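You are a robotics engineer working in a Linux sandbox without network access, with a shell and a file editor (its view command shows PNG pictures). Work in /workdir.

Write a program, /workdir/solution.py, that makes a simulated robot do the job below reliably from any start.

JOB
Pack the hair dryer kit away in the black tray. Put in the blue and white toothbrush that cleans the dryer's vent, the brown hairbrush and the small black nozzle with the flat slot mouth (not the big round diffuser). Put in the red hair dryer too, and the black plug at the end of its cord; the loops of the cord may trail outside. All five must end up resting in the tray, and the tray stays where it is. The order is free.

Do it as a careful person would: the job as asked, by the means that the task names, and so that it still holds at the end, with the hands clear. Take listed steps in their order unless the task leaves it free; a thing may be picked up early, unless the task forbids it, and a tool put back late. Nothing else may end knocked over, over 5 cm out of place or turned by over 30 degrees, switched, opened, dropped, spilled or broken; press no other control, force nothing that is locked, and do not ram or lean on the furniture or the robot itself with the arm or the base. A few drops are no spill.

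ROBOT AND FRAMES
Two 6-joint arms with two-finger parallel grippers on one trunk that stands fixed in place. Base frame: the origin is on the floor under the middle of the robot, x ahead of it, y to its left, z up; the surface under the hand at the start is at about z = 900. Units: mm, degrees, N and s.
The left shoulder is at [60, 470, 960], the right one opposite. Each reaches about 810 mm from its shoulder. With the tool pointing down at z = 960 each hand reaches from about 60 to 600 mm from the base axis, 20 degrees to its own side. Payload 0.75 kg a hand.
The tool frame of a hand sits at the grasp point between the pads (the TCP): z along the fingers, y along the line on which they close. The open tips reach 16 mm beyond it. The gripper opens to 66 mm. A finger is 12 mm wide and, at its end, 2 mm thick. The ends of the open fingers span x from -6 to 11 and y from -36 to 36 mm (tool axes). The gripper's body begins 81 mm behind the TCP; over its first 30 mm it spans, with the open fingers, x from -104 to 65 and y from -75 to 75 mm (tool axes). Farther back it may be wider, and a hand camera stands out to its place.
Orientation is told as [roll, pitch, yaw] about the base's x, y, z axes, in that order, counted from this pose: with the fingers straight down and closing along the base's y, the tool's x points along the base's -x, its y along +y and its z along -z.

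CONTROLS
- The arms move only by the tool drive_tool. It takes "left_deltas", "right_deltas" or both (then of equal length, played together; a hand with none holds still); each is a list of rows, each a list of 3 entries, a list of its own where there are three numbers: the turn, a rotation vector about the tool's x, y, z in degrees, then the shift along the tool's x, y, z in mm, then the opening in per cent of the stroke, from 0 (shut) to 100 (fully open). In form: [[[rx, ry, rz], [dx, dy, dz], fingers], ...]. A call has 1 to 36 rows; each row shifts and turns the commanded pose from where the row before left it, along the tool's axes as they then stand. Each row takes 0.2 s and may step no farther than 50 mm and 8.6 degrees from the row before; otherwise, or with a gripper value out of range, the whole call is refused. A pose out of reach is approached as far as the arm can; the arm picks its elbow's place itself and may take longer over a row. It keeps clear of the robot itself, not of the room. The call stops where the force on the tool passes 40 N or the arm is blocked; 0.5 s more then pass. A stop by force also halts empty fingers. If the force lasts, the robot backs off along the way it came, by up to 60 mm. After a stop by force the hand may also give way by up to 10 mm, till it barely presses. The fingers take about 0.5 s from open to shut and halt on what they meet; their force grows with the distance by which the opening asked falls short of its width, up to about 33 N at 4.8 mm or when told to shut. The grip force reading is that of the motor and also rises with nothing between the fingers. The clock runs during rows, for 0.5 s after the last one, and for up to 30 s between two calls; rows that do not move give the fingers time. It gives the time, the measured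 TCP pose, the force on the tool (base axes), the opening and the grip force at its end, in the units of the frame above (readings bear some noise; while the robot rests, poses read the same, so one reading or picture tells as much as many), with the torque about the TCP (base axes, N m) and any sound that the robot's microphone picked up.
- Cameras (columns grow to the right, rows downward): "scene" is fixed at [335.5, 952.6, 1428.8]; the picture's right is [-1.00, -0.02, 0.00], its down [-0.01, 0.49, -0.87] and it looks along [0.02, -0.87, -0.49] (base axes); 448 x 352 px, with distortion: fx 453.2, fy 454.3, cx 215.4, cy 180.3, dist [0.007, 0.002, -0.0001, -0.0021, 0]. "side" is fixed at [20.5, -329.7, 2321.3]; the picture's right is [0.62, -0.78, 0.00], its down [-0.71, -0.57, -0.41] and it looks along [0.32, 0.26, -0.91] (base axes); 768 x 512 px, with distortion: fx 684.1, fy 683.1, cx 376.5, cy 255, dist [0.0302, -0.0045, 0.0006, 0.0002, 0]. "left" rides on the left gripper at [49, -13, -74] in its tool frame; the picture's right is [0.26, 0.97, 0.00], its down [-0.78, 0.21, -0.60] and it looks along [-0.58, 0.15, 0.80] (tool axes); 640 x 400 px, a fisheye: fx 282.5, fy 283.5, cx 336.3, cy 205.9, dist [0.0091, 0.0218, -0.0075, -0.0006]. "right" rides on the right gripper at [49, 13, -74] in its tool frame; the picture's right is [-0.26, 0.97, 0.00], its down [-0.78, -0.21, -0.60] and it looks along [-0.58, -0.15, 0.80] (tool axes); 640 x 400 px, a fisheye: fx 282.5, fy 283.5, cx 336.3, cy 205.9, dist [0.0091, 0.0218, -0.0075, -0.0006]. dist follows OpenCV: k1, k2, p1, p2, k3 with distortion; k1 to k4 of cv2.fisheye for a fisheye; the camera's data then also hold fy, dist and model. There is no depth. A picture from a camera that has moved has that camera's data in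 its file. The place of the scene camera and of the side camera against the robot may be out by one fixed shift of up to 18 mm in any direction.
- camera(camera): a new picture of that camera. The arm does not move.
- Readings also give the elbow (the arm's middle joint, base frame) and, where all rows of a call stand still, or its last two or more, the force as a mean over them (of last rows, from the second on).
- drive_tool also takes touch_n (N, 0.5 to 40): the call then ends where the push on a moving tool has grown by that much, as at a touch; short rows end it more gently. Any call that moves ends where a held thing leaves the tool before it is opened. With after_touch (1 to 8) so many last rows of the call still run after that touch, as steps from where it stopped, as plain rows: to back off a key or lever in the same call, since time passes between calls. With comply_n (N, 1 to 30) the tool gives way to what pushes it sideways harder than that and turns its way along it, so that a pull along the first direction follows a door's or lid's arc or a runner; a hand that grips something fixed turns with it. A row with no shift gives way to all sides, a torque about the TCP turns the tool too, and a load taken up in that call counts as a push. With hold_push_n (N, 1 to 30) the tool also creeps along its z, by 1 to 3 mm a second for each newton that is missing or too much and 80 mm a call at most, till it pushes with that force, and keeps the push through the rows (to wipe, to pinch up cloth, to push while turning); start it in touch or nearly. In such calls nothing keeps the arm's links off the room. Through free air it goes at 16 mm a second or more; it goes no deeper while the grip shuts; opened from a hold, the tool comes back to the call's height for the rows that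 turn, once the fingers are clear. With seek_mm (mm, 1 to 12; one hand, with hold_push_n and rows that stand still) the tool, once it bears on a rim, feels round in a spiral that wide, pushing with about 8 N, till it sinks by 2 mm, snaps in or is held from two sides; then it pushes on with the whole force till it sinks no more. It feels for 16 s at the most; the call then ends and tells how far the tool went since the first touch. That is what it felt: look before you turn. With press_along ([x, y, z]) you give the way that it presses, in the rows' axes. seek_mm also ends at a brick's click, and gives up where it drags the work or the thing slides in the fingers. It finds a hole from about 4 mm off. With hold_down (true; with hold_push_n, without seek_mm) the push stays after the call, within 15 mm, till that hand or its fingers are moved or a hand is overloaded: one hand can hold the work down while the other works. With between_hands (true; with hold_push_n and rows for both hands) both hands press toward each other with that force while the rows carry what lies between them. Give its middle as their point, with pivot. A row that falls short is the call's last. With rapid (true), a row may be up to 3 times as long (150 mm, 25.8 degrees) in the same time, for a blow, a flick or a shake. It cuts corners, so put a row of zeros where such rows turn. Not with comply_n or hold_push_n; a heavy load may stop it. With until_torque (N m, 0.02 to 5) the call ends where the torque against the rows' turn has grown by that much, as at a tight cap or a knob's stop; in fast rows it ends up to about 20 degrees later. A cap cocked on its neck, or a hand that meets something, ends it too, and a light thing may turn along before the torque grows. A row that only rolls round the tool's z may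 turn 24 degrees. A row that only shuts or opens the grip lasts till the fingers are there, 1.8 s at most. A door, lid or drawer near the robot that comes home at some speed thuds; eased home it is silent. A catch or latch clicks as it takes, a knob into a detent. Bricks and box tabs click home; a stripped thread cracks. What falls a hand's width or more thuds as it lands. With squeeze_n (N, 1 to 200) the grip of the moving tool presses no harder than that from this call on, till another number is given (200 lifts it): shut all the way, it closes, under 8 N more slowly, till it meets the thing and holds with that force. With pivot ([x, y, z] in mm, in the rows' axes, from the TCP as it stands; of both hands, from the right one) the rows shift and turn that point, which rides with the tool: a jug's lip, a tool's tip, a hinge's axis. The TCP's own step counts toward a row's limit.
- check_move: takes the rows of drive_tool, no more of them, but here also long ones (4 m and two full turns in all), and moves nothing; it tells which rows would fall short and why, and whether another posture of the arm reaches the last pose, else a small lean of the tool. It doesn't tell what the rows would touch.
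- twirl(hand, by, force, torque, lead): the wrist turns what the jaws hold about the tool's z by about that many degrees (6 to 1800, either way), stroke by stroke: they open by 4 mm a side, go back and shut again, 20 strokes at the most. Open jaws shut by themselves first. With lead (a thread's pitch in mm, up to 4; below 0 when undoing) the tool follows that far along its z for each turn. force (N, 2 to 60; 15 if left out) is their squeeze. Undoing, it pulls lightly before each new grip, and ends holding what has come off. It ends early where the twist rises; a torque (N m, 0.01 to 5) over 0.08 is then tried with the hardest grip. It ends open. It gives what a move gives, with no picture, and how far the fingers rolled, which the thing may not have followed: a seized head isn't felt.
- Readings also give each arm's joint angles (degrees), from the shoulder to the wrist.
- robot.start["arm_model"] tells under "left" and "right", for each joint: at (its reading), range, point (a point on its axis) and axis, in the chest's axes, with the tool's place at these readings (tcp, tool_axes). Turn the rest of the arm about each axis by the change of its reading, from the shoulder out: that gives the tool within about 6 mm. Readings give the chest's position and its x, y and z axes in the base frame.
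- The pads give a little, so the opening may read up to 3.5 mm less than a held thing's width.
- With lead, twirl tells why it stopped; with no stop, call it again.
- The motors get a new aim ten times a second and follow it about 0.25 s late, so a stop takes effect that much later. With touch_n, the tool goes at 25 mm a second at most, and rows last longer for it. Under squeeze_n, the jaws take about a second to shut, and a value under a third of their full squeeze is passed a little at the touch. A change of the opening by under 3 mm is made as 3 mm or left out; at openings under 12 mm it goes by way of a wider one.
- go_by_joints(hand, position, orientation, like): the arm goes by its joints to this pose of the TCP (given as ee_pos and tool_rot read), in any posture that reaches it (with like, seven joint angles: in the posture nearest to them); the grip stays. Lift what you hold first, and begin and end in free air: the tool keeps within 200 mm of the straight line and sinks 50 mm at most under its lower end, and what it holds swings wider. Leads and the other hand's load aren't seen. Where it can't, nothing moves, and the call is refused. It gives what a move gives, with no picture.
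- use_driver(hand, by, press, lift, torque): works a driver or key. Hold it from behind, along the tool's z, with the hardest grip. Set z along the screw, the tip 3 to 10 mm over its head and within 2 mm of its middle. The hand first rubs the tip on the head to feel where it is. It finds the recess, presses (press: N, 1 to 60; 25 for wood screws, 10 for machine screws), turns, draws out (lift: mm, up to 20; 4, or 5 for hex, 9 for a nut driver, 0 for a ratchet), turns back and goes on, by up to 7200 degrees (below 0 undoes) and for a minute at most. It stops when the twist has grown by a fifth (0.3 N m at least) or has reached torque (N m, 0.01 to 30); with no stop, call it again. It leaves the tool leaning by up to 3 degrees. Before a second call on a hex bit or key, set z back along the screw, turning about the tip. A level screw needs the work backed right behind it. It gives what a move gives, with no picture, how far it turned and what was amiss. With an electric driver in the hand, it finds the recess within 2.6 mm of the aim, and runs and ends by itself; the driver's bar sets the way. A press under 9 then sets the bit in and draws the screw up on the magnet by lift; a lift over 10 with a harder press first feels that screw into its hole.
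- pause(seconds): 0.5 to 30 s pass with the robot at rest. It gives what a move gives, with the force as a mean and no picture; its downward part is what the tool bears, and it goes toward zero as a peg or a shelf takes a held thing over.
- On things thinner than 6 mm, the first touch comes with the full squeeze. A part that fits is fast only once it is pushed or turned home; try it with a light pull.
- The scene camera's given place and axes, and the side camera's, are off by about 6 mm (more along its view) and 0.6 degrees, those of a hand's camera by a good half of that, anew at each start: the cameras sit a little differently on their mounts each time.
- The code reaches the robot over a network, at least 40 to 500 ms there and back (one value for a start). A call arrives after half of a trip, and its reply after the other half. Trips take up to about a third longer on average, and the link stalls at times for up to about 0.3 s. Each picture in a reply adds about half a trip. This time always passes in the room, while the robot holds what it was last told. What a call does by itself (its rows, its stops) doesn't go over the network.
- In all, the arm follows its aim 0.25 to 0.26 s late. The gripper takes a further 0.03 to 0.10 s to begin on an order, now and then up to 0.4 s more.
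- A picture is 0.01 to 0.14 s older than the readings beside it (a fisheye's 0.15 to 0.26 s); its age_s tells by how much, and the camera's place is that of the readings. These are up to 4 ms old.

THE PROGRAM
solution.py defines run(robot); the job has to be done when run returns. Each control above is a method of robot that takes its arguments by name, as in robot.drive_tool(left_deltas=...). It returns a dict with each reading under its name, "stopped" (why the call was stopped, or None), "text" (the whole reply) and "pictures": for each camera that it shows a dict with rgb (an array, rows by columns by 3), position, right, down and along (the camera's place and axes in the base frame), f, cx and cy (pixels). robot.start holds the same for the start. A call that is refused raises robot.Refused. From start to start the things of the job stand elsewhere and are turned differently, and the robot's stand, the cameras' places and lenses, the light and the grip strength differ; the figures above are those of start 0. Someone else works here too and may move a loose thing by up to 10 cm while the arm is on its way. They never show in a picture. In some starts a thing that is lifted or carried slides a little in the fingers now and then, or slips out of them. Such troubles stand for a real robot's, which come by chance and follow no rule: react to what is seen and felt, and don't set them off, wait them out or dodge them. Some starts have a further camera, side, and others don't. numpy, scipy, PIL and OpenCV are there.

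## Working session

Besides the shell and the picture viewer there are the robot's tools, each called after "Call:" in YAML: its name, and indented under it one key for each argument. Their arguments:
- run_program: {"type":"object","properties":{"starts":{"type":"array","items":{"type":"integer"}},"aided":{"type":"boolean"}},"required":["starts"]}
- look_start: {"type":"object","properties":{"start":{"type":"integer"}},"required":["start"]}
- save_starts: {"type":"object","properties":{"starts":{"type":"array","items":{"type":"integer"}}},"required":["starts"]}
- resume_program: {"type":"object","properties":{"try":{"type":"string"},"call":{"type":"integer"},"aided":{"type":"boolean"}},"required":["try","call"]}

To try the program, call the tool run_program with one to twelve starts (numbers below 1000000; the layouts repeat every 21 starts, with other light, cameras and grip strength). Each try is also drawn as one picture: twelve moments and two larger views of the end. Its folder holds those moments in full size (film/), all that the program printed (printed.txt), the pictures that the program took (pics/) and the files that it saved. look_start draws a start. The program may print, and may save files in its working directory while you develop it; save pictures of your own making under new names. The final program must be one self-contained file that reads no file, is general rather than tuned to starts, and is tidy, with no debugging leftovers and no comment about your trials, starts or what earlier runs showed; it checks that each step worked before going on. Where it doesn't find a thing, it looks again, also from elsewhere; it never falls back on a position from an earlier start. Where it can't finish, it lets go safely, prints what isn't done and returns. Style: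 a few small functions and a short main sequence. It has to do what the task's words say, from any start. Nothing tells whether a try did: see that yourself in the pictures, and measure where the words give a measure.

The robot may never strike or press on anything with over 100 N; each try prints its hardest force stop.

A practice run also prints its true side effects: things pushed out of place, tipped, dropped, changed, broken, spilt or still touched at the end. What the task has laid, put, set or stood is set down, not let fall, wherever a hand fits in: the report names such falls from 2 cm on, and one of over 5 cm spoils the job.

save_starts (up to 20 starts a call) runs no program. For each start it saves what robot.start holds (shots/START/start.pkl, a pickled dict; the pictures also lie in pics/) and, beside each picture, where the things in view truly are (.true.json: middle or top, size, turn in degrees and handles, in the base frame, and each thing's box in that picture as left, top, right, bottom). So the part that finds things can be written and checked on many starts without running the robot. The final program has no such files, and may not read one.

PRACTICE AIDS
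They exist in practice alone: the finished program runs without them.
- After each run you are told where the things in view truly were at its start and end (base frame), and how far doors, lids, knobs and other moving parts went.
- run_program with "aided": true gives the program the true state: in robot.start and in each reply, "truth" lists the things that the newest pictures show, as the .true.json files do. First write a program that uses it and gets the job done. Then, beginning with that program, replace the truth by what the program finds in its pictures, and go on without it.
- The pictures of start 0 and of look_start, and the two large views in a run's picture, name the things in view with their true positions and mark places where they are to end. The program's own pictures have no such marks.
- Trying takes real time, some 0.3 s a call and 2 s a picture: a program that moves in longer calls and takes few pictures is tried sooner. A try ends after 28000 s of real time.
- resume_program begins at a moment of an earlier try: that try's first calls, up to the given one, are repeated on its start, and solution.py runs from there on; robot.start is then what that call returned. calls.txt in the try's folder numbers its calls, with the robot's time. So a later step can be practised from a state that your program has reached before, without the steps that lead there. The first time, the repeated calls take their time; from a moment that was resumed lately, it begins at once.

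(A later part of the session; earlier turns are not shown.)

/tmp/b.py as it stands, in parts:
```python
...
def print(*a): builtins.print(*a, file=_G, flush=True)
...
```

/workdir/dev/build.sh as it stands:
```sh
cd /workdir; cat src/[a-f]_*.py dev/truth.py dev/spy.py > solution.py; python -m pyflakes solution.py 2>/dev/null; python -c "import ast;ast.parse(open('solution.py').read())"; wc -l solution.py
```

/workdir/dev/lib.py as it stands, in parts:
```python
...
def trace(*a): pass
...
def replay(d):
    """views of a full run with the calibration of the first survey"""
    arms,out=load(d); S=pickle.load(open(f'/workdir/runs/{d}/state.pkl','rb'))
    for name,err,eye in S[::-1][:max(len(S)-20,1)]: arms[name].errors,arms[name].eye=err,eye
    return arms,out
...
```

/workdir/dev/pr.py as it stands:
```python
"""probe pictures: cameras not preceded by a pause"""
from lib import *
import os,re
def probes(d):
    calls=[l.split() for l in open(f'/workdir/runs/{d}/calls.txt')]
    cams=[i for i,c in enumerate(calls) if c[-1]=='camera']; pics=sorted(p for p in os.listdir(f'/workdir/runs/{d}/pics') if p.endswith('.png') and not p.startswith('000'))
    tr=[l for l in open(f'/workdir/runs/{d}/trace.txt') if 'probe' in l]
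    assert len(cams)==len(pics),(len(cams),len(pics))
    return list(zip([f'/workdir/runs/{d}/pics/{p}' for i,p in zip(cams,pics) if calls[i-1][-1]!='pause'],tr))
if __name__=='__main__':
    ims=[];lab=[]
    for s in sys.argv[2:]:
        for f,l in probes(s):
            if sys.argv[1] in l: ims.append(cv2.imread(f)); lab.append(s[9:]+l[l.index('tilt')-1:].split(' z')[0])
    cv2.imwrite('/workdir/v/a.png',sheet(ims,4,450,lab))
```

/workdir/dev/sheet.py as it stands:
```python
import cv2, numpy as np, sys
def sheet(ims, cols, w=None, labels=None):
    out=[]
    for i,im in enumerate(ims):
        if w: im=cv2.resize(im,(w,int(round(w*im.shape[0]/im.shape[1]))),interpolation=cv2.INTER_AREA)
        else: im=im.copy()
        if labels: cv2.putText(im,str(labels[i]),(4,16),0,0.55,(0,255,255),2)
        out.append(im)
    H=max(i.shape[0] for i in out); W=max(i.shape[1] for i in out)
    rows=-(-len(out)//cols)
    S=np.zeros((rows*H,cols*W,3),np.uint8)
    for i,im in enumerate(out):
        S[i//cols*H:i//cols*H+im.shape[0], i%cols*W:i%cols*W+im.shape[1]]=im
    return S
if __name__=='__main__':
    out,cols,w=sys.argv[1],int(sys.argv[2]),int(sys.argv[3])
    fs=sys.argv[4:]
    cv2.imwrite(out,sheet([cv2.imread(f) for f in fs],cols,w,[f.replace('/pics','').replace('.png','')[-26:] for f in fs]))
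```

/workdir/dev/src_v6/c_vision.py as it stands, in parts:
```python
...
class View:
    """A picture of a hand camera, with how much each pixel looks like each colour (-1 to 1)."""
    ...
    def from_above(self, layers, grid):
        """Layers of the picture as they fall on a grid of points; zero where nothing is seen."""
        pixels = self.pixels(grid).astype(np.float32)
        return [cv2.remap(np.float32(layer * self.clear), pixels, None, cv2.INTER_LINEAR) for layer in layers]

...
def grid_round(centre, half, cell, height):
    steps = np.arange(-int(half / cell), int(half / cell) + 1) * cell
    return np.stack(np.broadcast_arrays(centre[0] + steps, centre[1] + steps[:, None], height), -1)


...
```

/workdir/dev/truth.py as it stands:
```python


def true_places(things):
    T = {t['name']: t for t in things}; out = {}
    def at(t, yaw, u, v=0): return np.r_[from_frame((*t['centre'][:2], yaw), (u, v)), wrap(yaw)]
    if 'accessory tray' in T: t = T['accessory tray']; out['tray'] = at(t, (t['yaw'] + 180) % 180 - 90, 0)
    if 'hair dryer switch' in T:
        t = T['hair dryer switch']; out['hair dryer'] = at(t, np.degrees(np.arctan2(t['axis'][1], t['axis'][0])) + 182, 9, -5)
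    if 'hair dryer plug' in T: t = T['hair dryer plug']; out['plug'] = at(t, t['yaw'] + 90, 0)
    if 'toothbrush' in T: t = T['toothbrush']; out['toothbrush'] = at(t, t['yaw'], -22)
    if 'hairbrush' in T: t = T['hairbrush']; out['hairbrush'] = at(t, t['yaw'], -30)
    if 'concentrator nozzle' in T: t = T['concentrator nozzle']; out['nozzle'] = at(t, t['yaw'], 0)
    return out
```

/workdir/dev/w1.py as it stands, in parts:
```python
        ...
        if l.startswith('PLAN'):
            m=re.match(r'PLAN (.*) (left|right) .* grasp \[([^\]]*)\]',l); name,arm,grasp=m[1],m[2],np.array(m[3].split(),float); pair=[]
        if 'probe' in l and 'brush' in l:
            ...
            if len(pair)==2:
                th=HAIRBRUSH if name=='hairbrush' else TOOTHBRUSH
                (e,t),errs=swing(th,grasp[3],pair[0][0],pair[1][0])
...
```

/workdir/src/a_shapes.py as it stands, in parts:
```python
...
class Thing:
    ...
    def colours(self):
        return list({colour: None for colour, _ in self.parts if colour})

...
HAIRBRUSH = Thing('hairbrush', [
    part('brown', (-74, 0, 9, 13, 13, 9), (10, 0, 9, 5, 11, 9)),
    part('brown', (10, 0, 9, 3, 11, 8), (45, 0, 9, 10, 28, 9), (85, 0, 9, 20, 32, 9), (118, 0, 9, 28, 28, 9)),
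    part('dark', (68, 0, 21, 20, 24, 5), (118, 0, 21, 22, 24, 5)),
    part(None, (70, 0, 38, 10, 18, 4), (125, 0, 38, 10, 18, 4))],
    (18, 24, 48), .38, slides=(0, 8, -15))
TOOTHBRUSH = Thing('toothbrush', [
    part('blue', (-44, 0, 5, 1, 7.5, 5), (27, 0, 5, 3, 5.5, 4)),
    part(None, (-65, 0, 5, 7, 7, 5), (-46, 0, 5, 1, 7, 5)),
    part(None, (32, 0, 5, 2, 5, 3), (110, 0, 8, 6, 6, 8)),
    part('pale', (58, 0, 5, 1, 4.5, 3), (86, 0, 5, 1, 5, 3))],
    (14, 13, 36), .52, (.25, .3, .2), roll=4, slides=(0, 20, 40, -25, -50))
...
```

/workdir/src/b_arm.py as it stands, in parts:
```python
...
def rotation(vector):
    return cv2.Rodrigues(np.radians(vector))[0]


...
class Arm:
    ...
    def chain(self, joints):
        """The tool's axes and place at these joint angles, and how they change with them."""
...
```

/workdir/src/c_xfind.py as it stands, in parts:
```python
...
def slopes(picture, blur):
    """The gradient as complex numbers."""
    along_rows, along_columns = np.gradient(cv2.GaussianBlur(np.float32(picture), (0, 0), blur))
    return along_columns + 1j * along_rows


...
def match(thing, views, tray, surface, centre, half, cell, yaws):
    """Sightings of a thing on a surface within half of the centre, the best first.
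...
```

View /workdir/v/a.png

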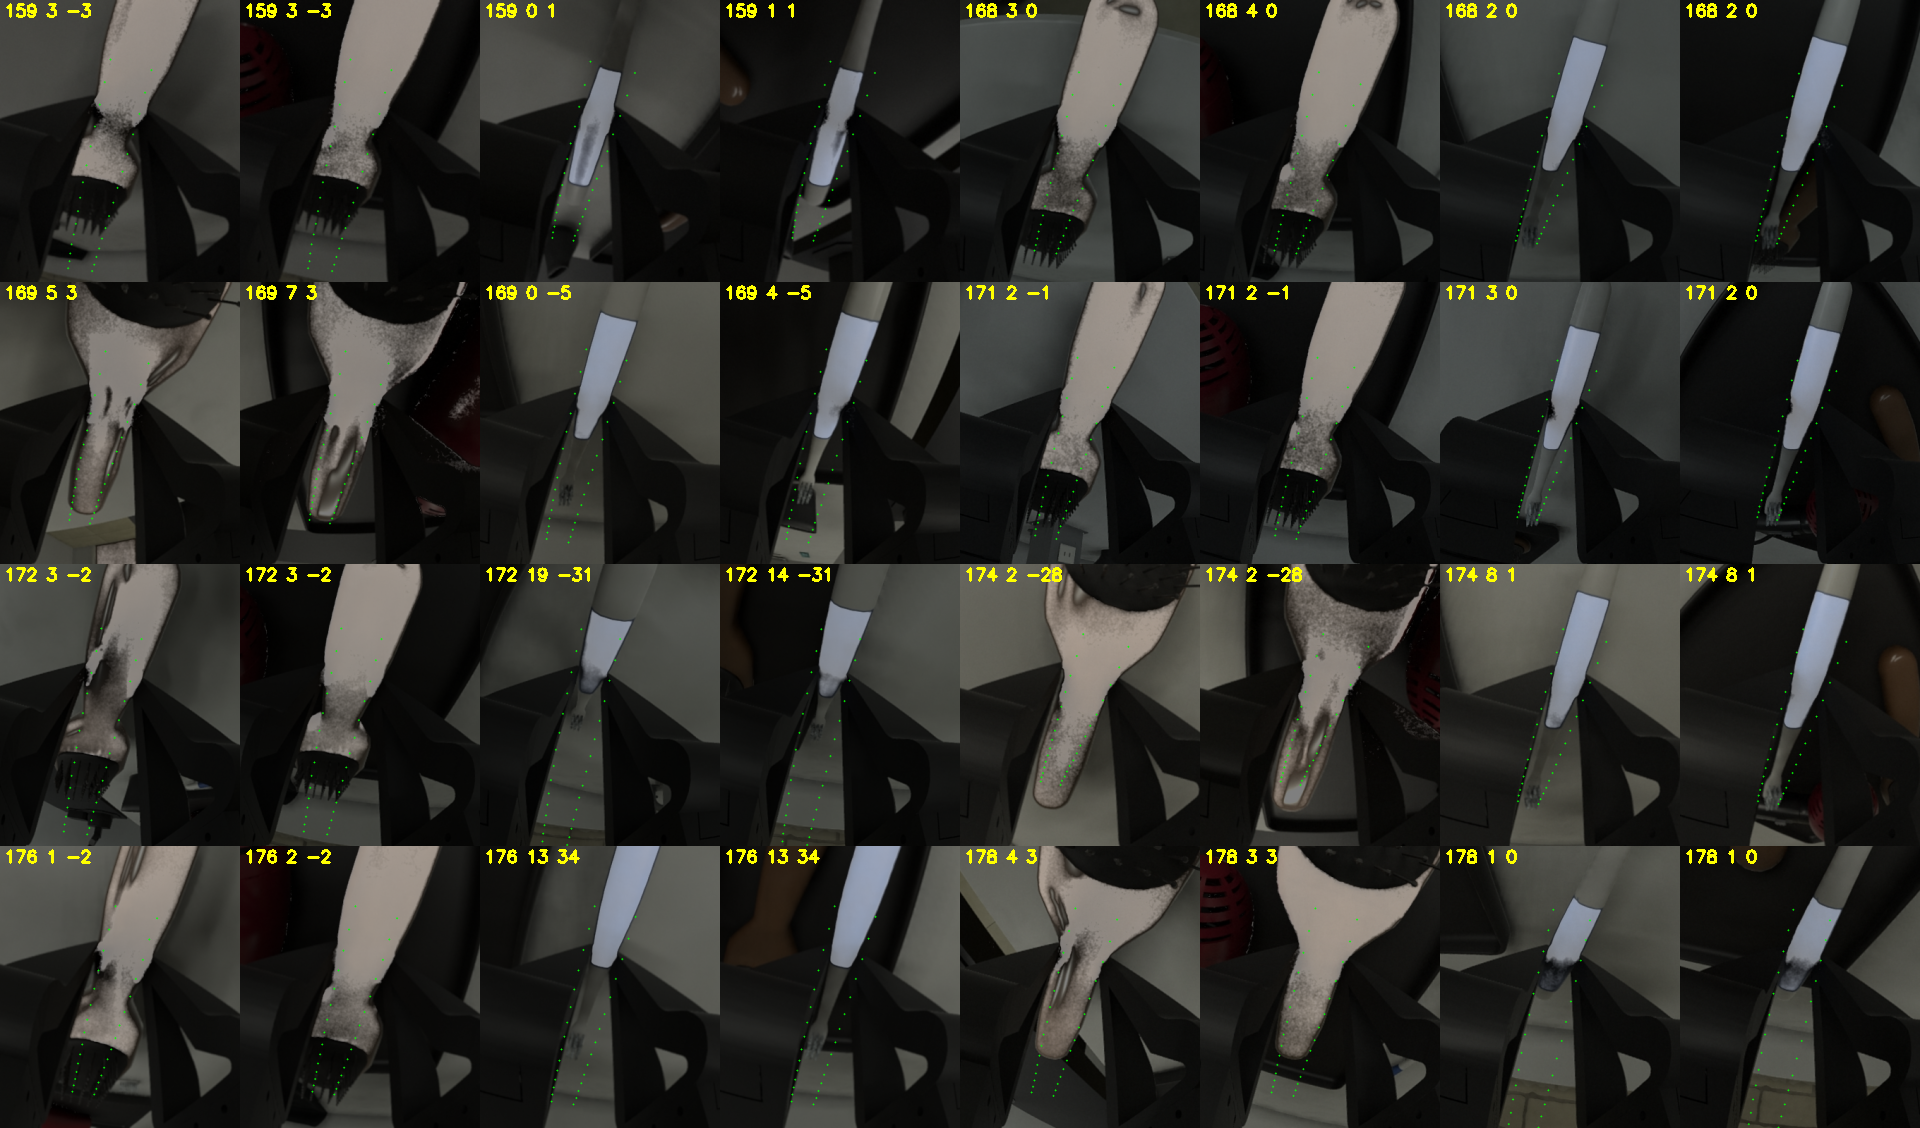

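```bash
cd /workdir/dev; cat > w2.py <<'EOF'
from lib import *
from pr import probes
import re
def in_hand(view, thing, lean):
    axes, tcp, _ = view.arm.chain(view.joints + view.arm.errors[:6])
    grid = tcp + (grid_round((0, 0), 100, 1, 0)[60:-60] @ rotation((0, -lean, 0)) + (0, 0, 3)) @ axes.T
    seen, light, colour = view.from_above([1, view.light, view.colours[thing.colours[0]]], grid)
    slope = slopes(np.log(light + .03), 1)
    return slope ** 2 / (np.abs(slope) ** 2 + .001) * (cv2.erode(seen, np.ones((5, 5))) > .99), colour, light
def swing(thing, lean, before, now):
    edges, colour, _ = in_hand(before, thing, lean)
    area = np.uint8(cv2.blur(colour,(3,3)) > 0)
    w = edges.conj() * cv2.dilate(area, np.ones((7, 7)))
    sc = np.array([(in_hand(now, thing, lean + t)[0] * w).real.sum() for t in range(-30, 31, 2)]) / (np.abs(w)**2).sum()
    return 2*np.argmax(sc)-30, sc, w
def pairs(pat):
  for d in sorted(x.split('/')[-1] for x in glob.glob('/workdir/runs/'+pat)):
    arms,out=replay(d); pair=[]
    for l in open(f'/workdir/runs/{d}/trace.txt'):
        if l.startswith('PLAN'):
            m=re.match(r'PLAN (.*) (left|right) .* grasp \[([^\]]*)\]',l); name,arm,grasp=m[1],m[2],np.array(m[3].split(),float); pair=[]
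        if 'probe' in l and 'brush' in l:
            f=[f for f,x in probes(d) if x==l][0 if not pair else -1]
            v0=[v for v,_ in out if v.arm.name==arm][0]; arms[arm].joints=v0.joints
            pair.append((View(arms[arm],dict(v0.picture,rgb=cv2.imread(f)[...,::-1].copy())),int(l.split()[3])))
            if len(pair)==2: yield d,HAIRBRUSH if name=='hairbrush' else TOOTHBRUSH,grasp,pair
if __name__=='__main__':
    ims=[];lab=[]
    for d,th,grasp,pair in pairs('020_*'):
        t,sc,w=swing(th,grasp[3],pair[0][0],pair[1][0])
        print(d,th.name,grasp,'true',pair[0][1],pair[1][1],'est',t,np.round(sc[9:22]*100).astype(int))
        im=np.vstack([np.clip(in_hand(v,th,grasp[3])[2],0,1)**.5*255 for v,_ in pair]+[np.abs(w)*255])
        ims.append(cv2.cvtColor(np.uint8(im),cv2.COLOR_GRAY2BGR)); lab.append(f'{d[9:]} {pair[0][1]} {pair[1][1]} {t}')
    cv2.imwrite('/workdir/v/a.png',sheet(ims,7,270,lab))
EOF
OMP_NUM_THREADS=1 python w2.py
```

```text
020_start159 hairbrush [ 0.  22.1  0.  15.  -4. ] true 3 3 est 0 [28 32 36 39 42 47 53 53 47 42 40 38 37]
020_start159 toothbrush [  0.  14. 180.   0.   0.] true 0 1 est 0 [37 37 38 40 42 45 47 47 45 43 41 39 37]
020_start168 hairbrush [-15.   20.7   0.    5.   -4. ] true 3 4 est 0 [35 38 42 46 50 59 69 63 55 51 50 49 48]
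020_start168 toothbrush [ 0. 14.  0.  0.  0.] true 2 2 est 0 [54 56 58 60 62 63 64 64 63 62 60 58 56]
020_start169 hairbrush [  8.   19.8 180.    0.    4. ] true 5 7 est -6 [40 40 43 45 44 44 42 41 39 39 38 37 37]
020_start169 toothbrush [ 0.  15.7  0.  10.   0. ] true 0 4 est 0 [39 40 42 43 44 45 46 46 45 42 39 35 32]
020_start171 hairbrush [ 0.  21.5  0.  10.  -4. ] true 2 2 est 0 [38 44 48 52 55 61 68 65 59 56 53 53 52]
020_start171 toothbrush [ 0. 14.  0.  0.  0.] true 3 2 est 2 [45 46 48 49 51 52 53 53 53 52 51 49 46]
020_start172 hairbrush [-15.   22.1   0.   15.   -4. ] true 3 3 est 2 [15 15 17 19 23 26 34 38 31 30 31 31 31]
020_start172 toothbrush [ 0.  16.8  0.  20.   0. ] true 19 14 est -8 [54 58 61 61 59 59 58 56 53 51 47 44 40]
020_start174 hairbrush [  8.   18.8 180.  -10.    0. ] true 2 2 est -4 [40 44 48 50 51 48 48 47 45 44 43 42 40]
020_start174 toothbrush [ 0. 14.  0.  0.  0.] true 8 8 est 0 [57 58 59 60 61 61 61 61 60 58 56 54 52]
020_start176 hairbrush [ 0.  20.7  0.   5.  -4. ] true 1 2 est 2 [13 18 23 27 29 32 36 39 36 30 28 27 26]
020_start176 toothbrush [20.  15.7  0.  10.   0. ] true 13 13 est 0 [63 65 68 70 72 74 75 75 74 72 70 67 63]
020_start178 hairbrush [  8.   22.5 180.    5.   -8. ] true 4 3 est 0 [31 31 32 34 35 36 38 37 36 35 33 31 28]
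020_start178 toothbrush [  0.   17.4 180.   30.    0. ] true 1 1 est 2 [14 18 23 30 36 43 48 48 46 42 39 37 35]
020_start179 hairbrush [  8.   20.3 180.   -5.   -4. ] true 1 2 est 0 [32 33 34 36 38 40 40 40 40 39 38 36 36]
020_start179 toothbrush [40.  17.1  0.  25.   0. ] true 174 175 est -2 [12 15 22 36 46 58 58 48 39 33 34 40 40]
020_start180 hairbrush [ 0.  21.5  0.  10.  -4. ] true 3 3 est 2 [28 31 35 37 40 44 48 49 46 41 39 38 37]
020_start180 toothbrush [ 0. 14.  0.  0.  0.] true 5 5 est 2 [59 60 61 63 64 65 66 66 66 65 63 60 57]
020_start183 hairbrush [ 8.  21.5  0.  10.  -4. ] true 3 2 est 0 [34 39 44 49 52 57 64 59 53 47 44 41 38]
020_start183 toothbrush [-25.   15.7   0.   10.    0. ] true 3 3 est 0 [50 52 53 55 56 58 60 60 56 54 51 50 47]
020_start188 hairbrush [ 0.  22.1  0.  -5.  -8. ] true 14 8 est -8 [58 61 62 60 57 55 52 50 49 47 45 44 42]
020_start188 hairbrush [ 8.  22.5  0.   5.  -8. ] true 4 4 est 0 [44 46 49 53 58 63 70 66 60 55 53 52 50]
020_start188 toothbrush [-50.   17.3 180.   40.    0. ] true 96 97 est 24 [27 32 35 36 39 48 58 44 41 40 40 45 50]
```

View /workdir/v/a.png

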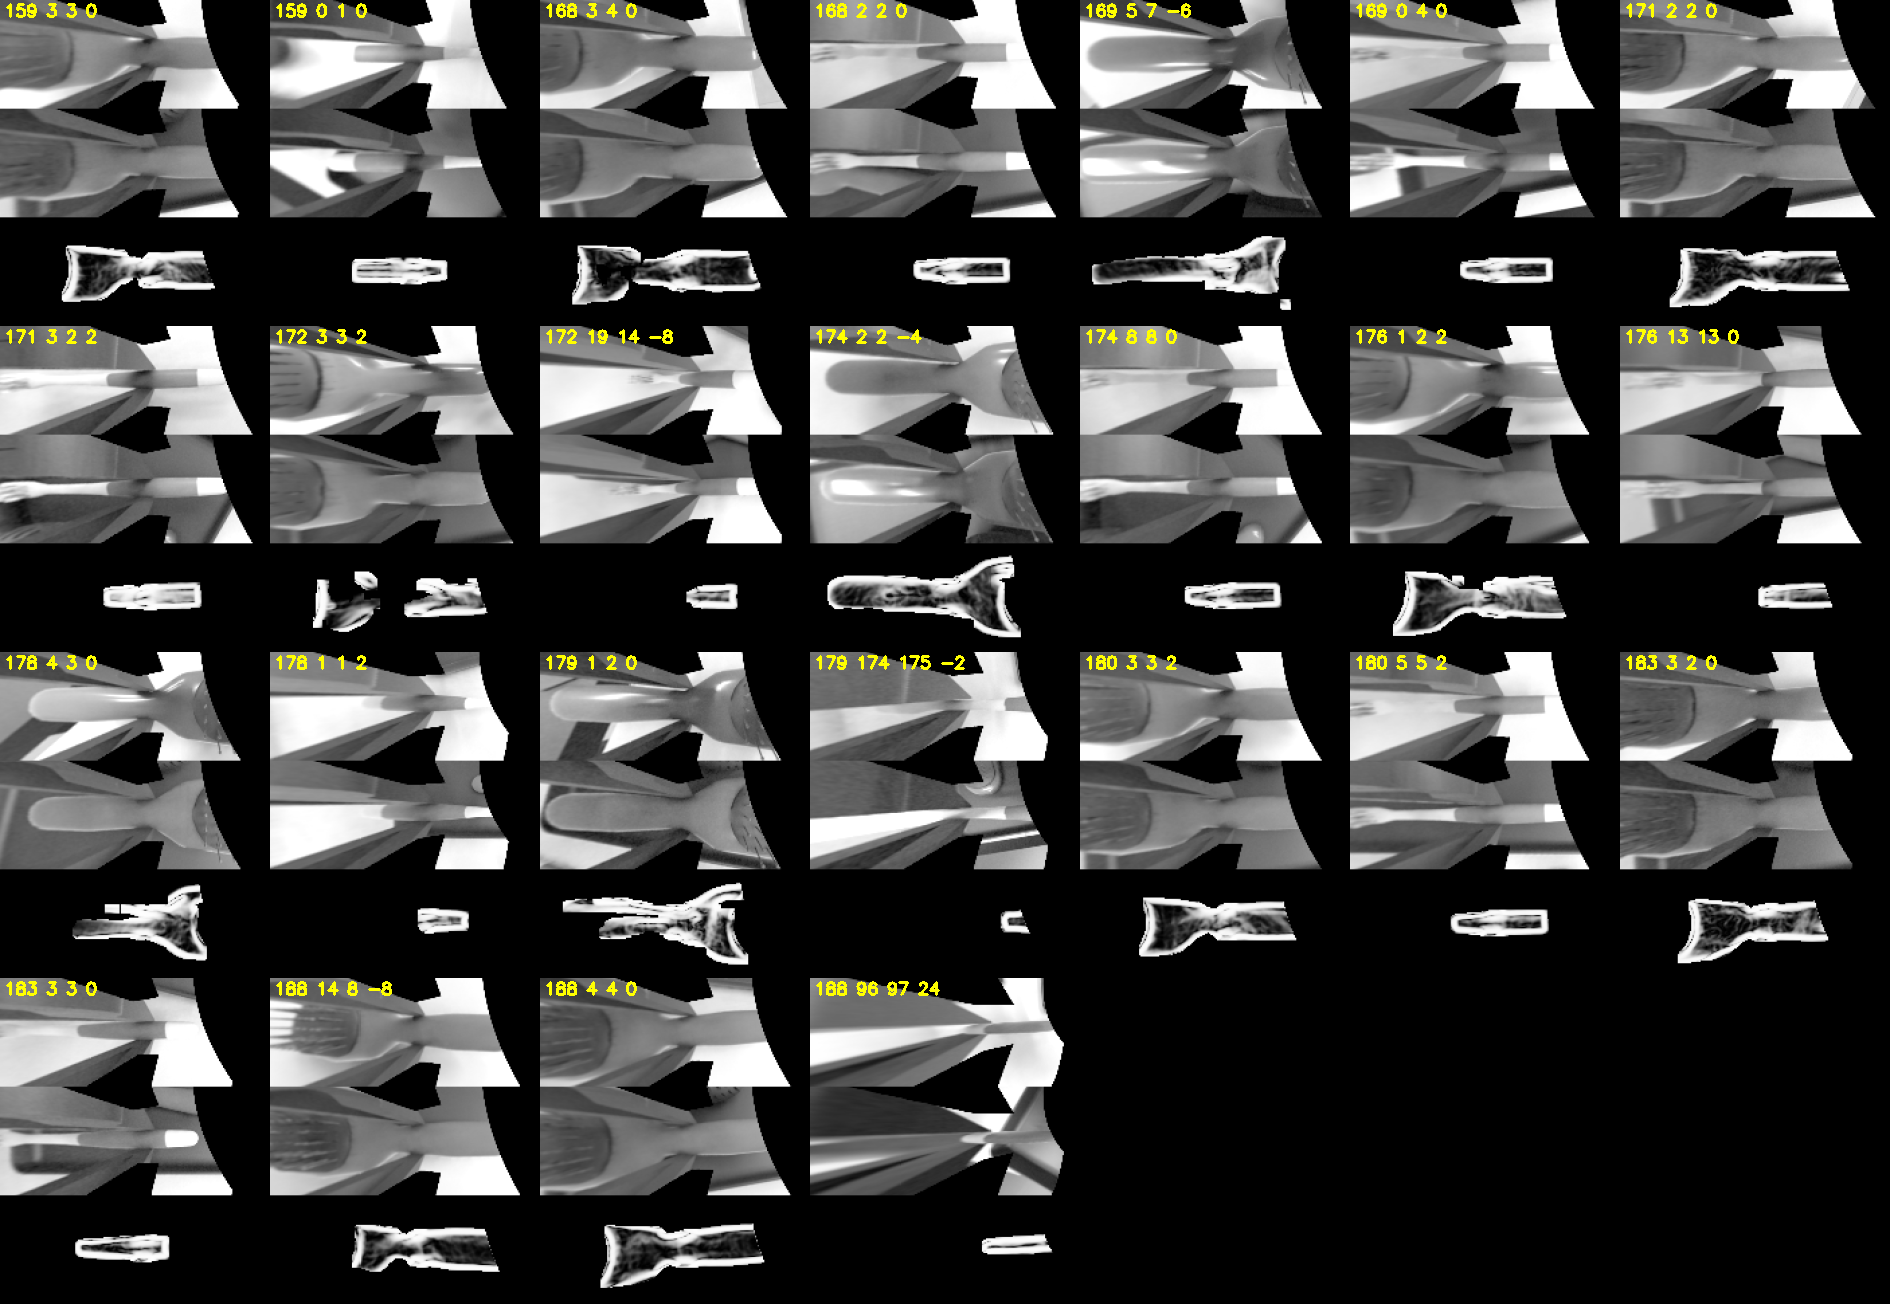

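```bash
cd /workdir; for f in $(grep -l "left the tool\|not in the fingers" runs/01[0-9]*/trace.txt runs/020*/trace.txt); do echo "== $f"; grep -v "take\|look\|note\|probe" $f | grep -B9 "left the tool\|not in the fingers" | grep -v "^--" | cut -c1-150 | awk '/PLAN/{buf=""} {buf=buf"\n"$0} /TROUBLE/{print buf; buf=""}'; done; grep -H probe runs/017*/trace.txt | cut -c1-120
```

```text
== runs/012_start51/trace.txt

PLAN hairbrush left 9.9 grasp [-20.   23.3   0.   10.   -8. ] goal [537.7 163.7 350.4] [ 10.   80.  350.4]
   width 27.0
   height 37.1
   bring [524.8 411.  937.2] [-0.9 -0.4 -2.7  0.2 -0.6  0.4] 27.0
   bring [524.8 411.  959.3] [ 0.7 -0.5  0.2  0.1 -0.2 -0.1] 27.0
   tray [ 2.3 -6.6 -1.3] 7 [ 69.5  16.1 -20. ] 177 TRUE [587.  93. -20.]
TROUBLE the left arm stopped: stopped in row 7 (left hand): the held thing left the tool; the commanded pose is now the measured one
== runs/013_start63/trace.txt

PLAN plug left 12.6 grasp [  0.  23. 180.  20. -12.] goal [379.   59.  118.5] [-100.   -60.   118.5]
   width 0.0
   tray [0.2 0.7 0.1] 957 [0.2 0.7 0.1] 957 TRUE [470. 130.   0.]
TROUBLE the plug is not in the fingers

PLAN plug left 25.1 grasp [  0.   23.6 180.   35.  -12. ] goal [349.   59.8 118.5] [-130.   -60.   118.5]
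   width 0.0
   tray [ -4.6 -12.4   2.3] 975 [ -4.6 -12.4   2.3] 973 TRUE [465. 117.   2.]
TROUBLE the plug is not in the fingers

PLAN plug left 18.1 grasp [ 0.  21.1  0.   5.  12. ] goal [349.   59.8 108.5] [-130.   -60.   108.5]
   width 0.0
   tray [-13.7 -24.5   4.2] 558 [-13.6 -25.2   4.4] 833 TRUE [458. 104.   5.]
TROUBLE the plug is not in the fingers
== runs/013_start66/trace.txt

PLAN plug right 19.6 grasp [  0.   22.5   0.   15.  -12. ] goal [374.  -27.  110.6] [-100.   -60.   110.6]
   width 5.4
   tray [-12.4  -9.9 -15.5] 124 [ 36.7 -24.7 -16.8] 912 TRUE [506.   5. -17.]
TROUBLE the plug is not in the fingers
== runs/013_start67/trace.txt

PLAN plug right 26.7 grasp [  0.   22.5   0.   15.  -12. ] goal [437.2   7.  110.7] [-130.   -70.   110.7]
   width 0.0
   tray [-0.1  2.  -0.5] 752 [-0.1  2.  -0.5] 752 TRUE [567.  82.   0.]
TROUBLE the plug is not in the fingers

PLAN plug right 126.9 grasp [  0.   22.5   0.   15.  -12. ] goal [437.2   7.  110.7] [-130.   -70.   110.7]
   width 0.0
   tray [-5.  -7.2 -0.3] 777 [-5.  -7.6 -0.3] 796 TRUE [562.  72.   0.]
TROUBLE the plug is not in the fingers

PLAN plug right 44.0 grasp [  0.   19.7 180.  -10.    8. ] goal [437.3  -3.  110.7] [-130.   -80.   110.7]
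   width 0.0
   tray [-10.5 -16.9   0.6] 729 [-10.6 -17.7   0.6] 804 TRUE [556.  62.   1.]
TROUBLE the plug is not in the fingers

PLAN plug right 25.2 grasp [  0.   22.5   0.   15.  -12. ] goal [427.1  16.9 100.7] [-140.   -60.   100.7]
   width 0.0
   tray [-15.4 -25.4   1.3] 702 [-15.4 -25.9   1.3] 732 TRUE [552.  54.   2.]
TROUBLE the plug is not in the fingers
== runs/013_start71/trace.txt

PLAN plug left 45.8 grasp [  0.   23.5 180.   40.  -12. ] goal [411.3  77.8 131.1] [-110.   -60.   131.1]
   width 5.2
   tray [ 1.5  4.6 -0.7] 685 [ 1.5  4.6 -0.7] 685 TRUE [522. 134.  -1.]
TROUBLE the plug is not in the fingers
== runs/013_start72/trace.txt

PLAN plug left 27.8 grasp [  0.   23.6 180.   35.  -12. ] goal [427.5  23.9 100.3] [-100.   -60.   100.3]
   width 28.2
   height 29.4 2
   bring [381.7 -31.7 945.2] [ 0.4  3.3 -9.3  0.6 -0.8  1.2] 27.5
   bring [381.7 -31.7 959.6] [ 0.   1.5  0.8  0.5 -0.   0. ] 27.2
   bring [402.8 -31.6 959.6] [-0.4 -2.2  4.5 -0.5  0.7 -0.5] 0.0
   tray [  4.1 -12.6   0.4] 901 [  4.1 -12.6   0.4] 901 TRUE [524.  67.   0.]
TROUBLE the plug is not in the fingers
== runs/015_start133/trace.txt

PLAN toothbrush left 3.2 grasp [ 0.  16.7  0.  10.   0. ] goal [504.  125.3 350.6] [ 30.   90.  350.6]
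   width 13.7
   height 37.3 2
   bring [533.3 247.  931.4] [-0.5  0.8 -5.2 -0.4 -0.2  0.1] 13.7
   bring [533.3 247.  953.7] [ 1.  -0.8 -0.2 -0.1 -0.2  0.1] 14.8
TROUBLE the left arm stopped: stopped in row 1 (left hand): the held thing left the tool; the commanded pose is now the measured one
== runs/015_start142/trace.txt

PLAN hairbrush left 8.9 grasp [  0.   20.3 180.   15.    0. ] goal [400.   -1.6 109.7] [-70.  -30.  109.7]
   width 23.2
   height 36.0 3
   bring [500.7 408.6 938.1] [ 0.3  0.9 -4.8 -0.   0.2  0.3] 23.2
TROUBLE the left arm stopped: stopped in row 3 (left hand): the held thing left the tool; the commanded pose is now the measured one
== runs/015_start143/trace.txt

PLAN toothbrush left 15.7 grasp [-25.   21.1 180.   30.   -8. ] goal [602.2 187.5 180.5] [ 80.  100.  180.5]
   width 0.0
TROUBLE the toothbrush is not in the fingers

PLAN toothbrush left 15.7 grasp [-25.   21.1 180.   30.   -8. ] goal [602.9 187.4 180.4] [ 80.  100.  180.4]
   width 0.0
TROUBLE the toothbrush is not in the fingers

PLAN toothbrush left 17.8 grasp [  0.   19.6 180.   25.   -4. ] goal [602.4 187.6 180.5] [ 80.  100.  180.5]
   width 0.0
TROUBLE the toothbrush is not in the fingers

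PLAN toothbrush left 18.3 grasp [  0.   22.3 180.   30.  -12. ] goal [602.5 187.6 180.4] [ 80.  100.  180.4]
   width 0.0
TROUBLE the toothbrush is not in the fingers
== runs/016_start149/trace.txt

PLAN hairbrush left 11.2 grasp [  0.   19.7 180.   10.    0. ] goal [444.4 124.4 190.5] [-20.   90.  190.5]
   width 23.2
   height 36.0 2
TROUBLE the left arm stopped: stopped in row 3 (left hand): the held thing left the tool; the commanded pose is now the measured one
== runs/016_start150/trace.txt

PLAN hairbrush left 9.4 grasp [-40.   20.3   0.   15.    0. ] goal [483.  114.3 350.5] [ 10.   80.  350.5]
   width 27.8
   height 36.0 3
   bring [299.1 352.8 934.8] [-1.4  0.3 -2.9 -0.  -0.3  0.4] 27.8
   bring [299.1 352.8 955.8] [-1.   0.1  0.5  0.   0.2  0.1] 27.8
TROUBLE the left arm stopped: stopped in row 7 (left hand): the held thing left the tool; the commanded pose is now the measured one
== runs/016_start153/trace.txt

PLAN toothbrush left 26.3 grasp [ 0. 14.  0.  0.  0.] goal [408.6 189.4 299.8] [-110.    60.   299.8]
   width 0.0
TROUBLE the toothbrush is not in the fingers
== runs/016_start157/trace.txt

PLAN toothbrush left 19.2 grasp [  0.   17.4 180.   30.    0. ] goal [602.8 183.3 180.5] [ 80.  100.  180.5]
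   width 0.0
TROUBLE the toothbrush is not in the fingers
== runs/016_start167/trace.txt

PLAN toothbrush left 3.6 grasp [  0.  14. 180.   0.   0.] goal [315.4 161.5 261.7] [-130.    40.   261.7]
   width 13.2
   height 40.3 2
   bring [564.2 317.1 928.7] [ 0.3 -1.1 -2.7 -0.  -0.2 -0. ] 13.2
   bring [564.2 317.1 954. ] [-0.9 -0.7  0.1  0.1 -0.2 -0. ] 14.7
TROUBLE the left arm stopped: stopped in row 1 (left hand): the held thing left the tool; the commanded pose is now the measured one

PLAN toothbrush left 3.8 grasp [  0.  14. 180.   0.   0.] goal [315.6 161.6 261.6] [-130.    40.   261.6]
   width 13.3
   height 40.2 2
   bring [569.9 317.4 928.8] [-0.4  0.1 -3.7  0.1 -0.4  0. ] 13.3
   bring [569.9 317.4 954. ] [ 0.1 -0.  -0.4  0.   0.   0. ] 13.3
   bring [538.1 297.8 954. ] [ 1.   0.4  0.8 -0.3  0.4  0. ] 13.3
TROUBLE the left arm stopped: stopped in row 7 (left hand): the held thing left the tool; the commanded pose is now the measured one
== runs/020_start179/trace.txt

PLAN toothbrush left 32.0 grasp [ 0.  16.3  0.  15.   0. ] goal [308.1 132.   80.9] [-140.    -0.    80.9]
   width 13.3
   height 60.9 3
   bring [607.9 323.4 930.6] [-0.2  0.1 -5.8 -0.1 -0.5  0.1] 13.3
TROUBLE the left arm stopped: stopped in row 3 (left hand): the held thing left the tool; the commanded pose is now the measured onegrep: runs/017*/trace.txt: No such file or directory
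```

```bash
cd /workdir; grep -H "^   tray" runs/01[5-9]*/trace.txt runs/020*/trace.txt | sed 's/\[[^]]*\]//' | awk '{print $3}' | sort -n | awk '{a[NR]=$1} END{print NR; for(i=1;i<=25;i++) printf a[i]" "; print ""; print a[int(NR/2)], a[NR]}'; grep -H "^   tray" runs/01[5-9]*/trace.txt runs/020*/trace.txt | awk '{for(i=1;i<=NF;i++) if($i=="TRUE" && $(i-1)<640) print}'; cat dev/tr.sh dev/resume.sh; cat runs/020_start188/printed.txt | head
```

```text
219
34 49 116 167 369 603 664 667 670 671 679 685 686 686 692 692 697 697 701 703 716 734 735 739 746 
879 1044
runs/016_start159/trace.txt:   tray [498.3  97.1  -4.8] 116 TRUE [502.  51.  14.]
runs/016_start167/trace.txt:   tray [494.9 104.1 -12.7] 369 TRUE [436.  60.  77.]
runs/016_start167/trace.txt:   tray [504.2  27.6  64. ] 49 TRUE [568.  13. -46.]
runs/016_start167/trace.txt:   tray [498.2  32.3  86.3] 34 TRUE [568.  13. -46.]
runs/020_start176/trace.txt:   tray [520.5 132.8   1.7] 603 TRUE [520. 124.   1.]
runs/020_start188/trace.txt:   tray [462.3  98.   -1. ] 167 TRUE [450.  71. -13.]
grep -v "take\|bring\|look\|width\|height" /workdir/runs/$1/trace.txt | sed 's/\.  */ /g; s/\[ */[/g; s/\.\]/]/g' | cut -c1-${2:-170}
# usage: resume.sh RUN  -> solution.py able to start from a moment of RUN
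bash /workdir/dev/build.sh
python - <<PY
import pickle, numpy as np
st = pickle.load(open('/workdir/runs/$1/log.pkl','rb'))[0][-1]
keep = {k: st[k] for k in ('arm_model', 'chest position')}
def plain(x): return {k: plain(v) for k, v in x.items()} if isinstance(x, dict) else np.asarray(x).tolist() if not isinstance(x, str) else x
open('/workdir/solution.py','a').write('''
_KEEP = %r
_run2 = run
_init = Scene.__init__
def _init2(self, robot):
    _init(self, robot); self.handled = set(KIT)
Scene.__init__ = _init2
class _Re:
    def __init__(s, r): s._q = r; s.start = {**_KEEP, **r.pause(seconds=.5), **({'truth': []} if 'truth' in r.start else {})}
    def __getattr__(s, n): return getattr(s._q, n)
def run(robot): _run2(_Re(robot))
''' % plain(keep))
PY
[ -n "$2" ] && cat >> /workdir/solution.py <<PY
_insp = inspect
def inspect(scene):
    _insp(scene)
    if sum(scene.tries.values()) >= $2: scene.tries.update({t: 9 for t in KIT})
_surv = survey
def survey(scene):
    scene.last[PLUG] = np.array([325., 15, -160]); _surv(scene)
PY
Trying again: the toothbrush is not where it was.
Done: all five things lie in the tray.
```

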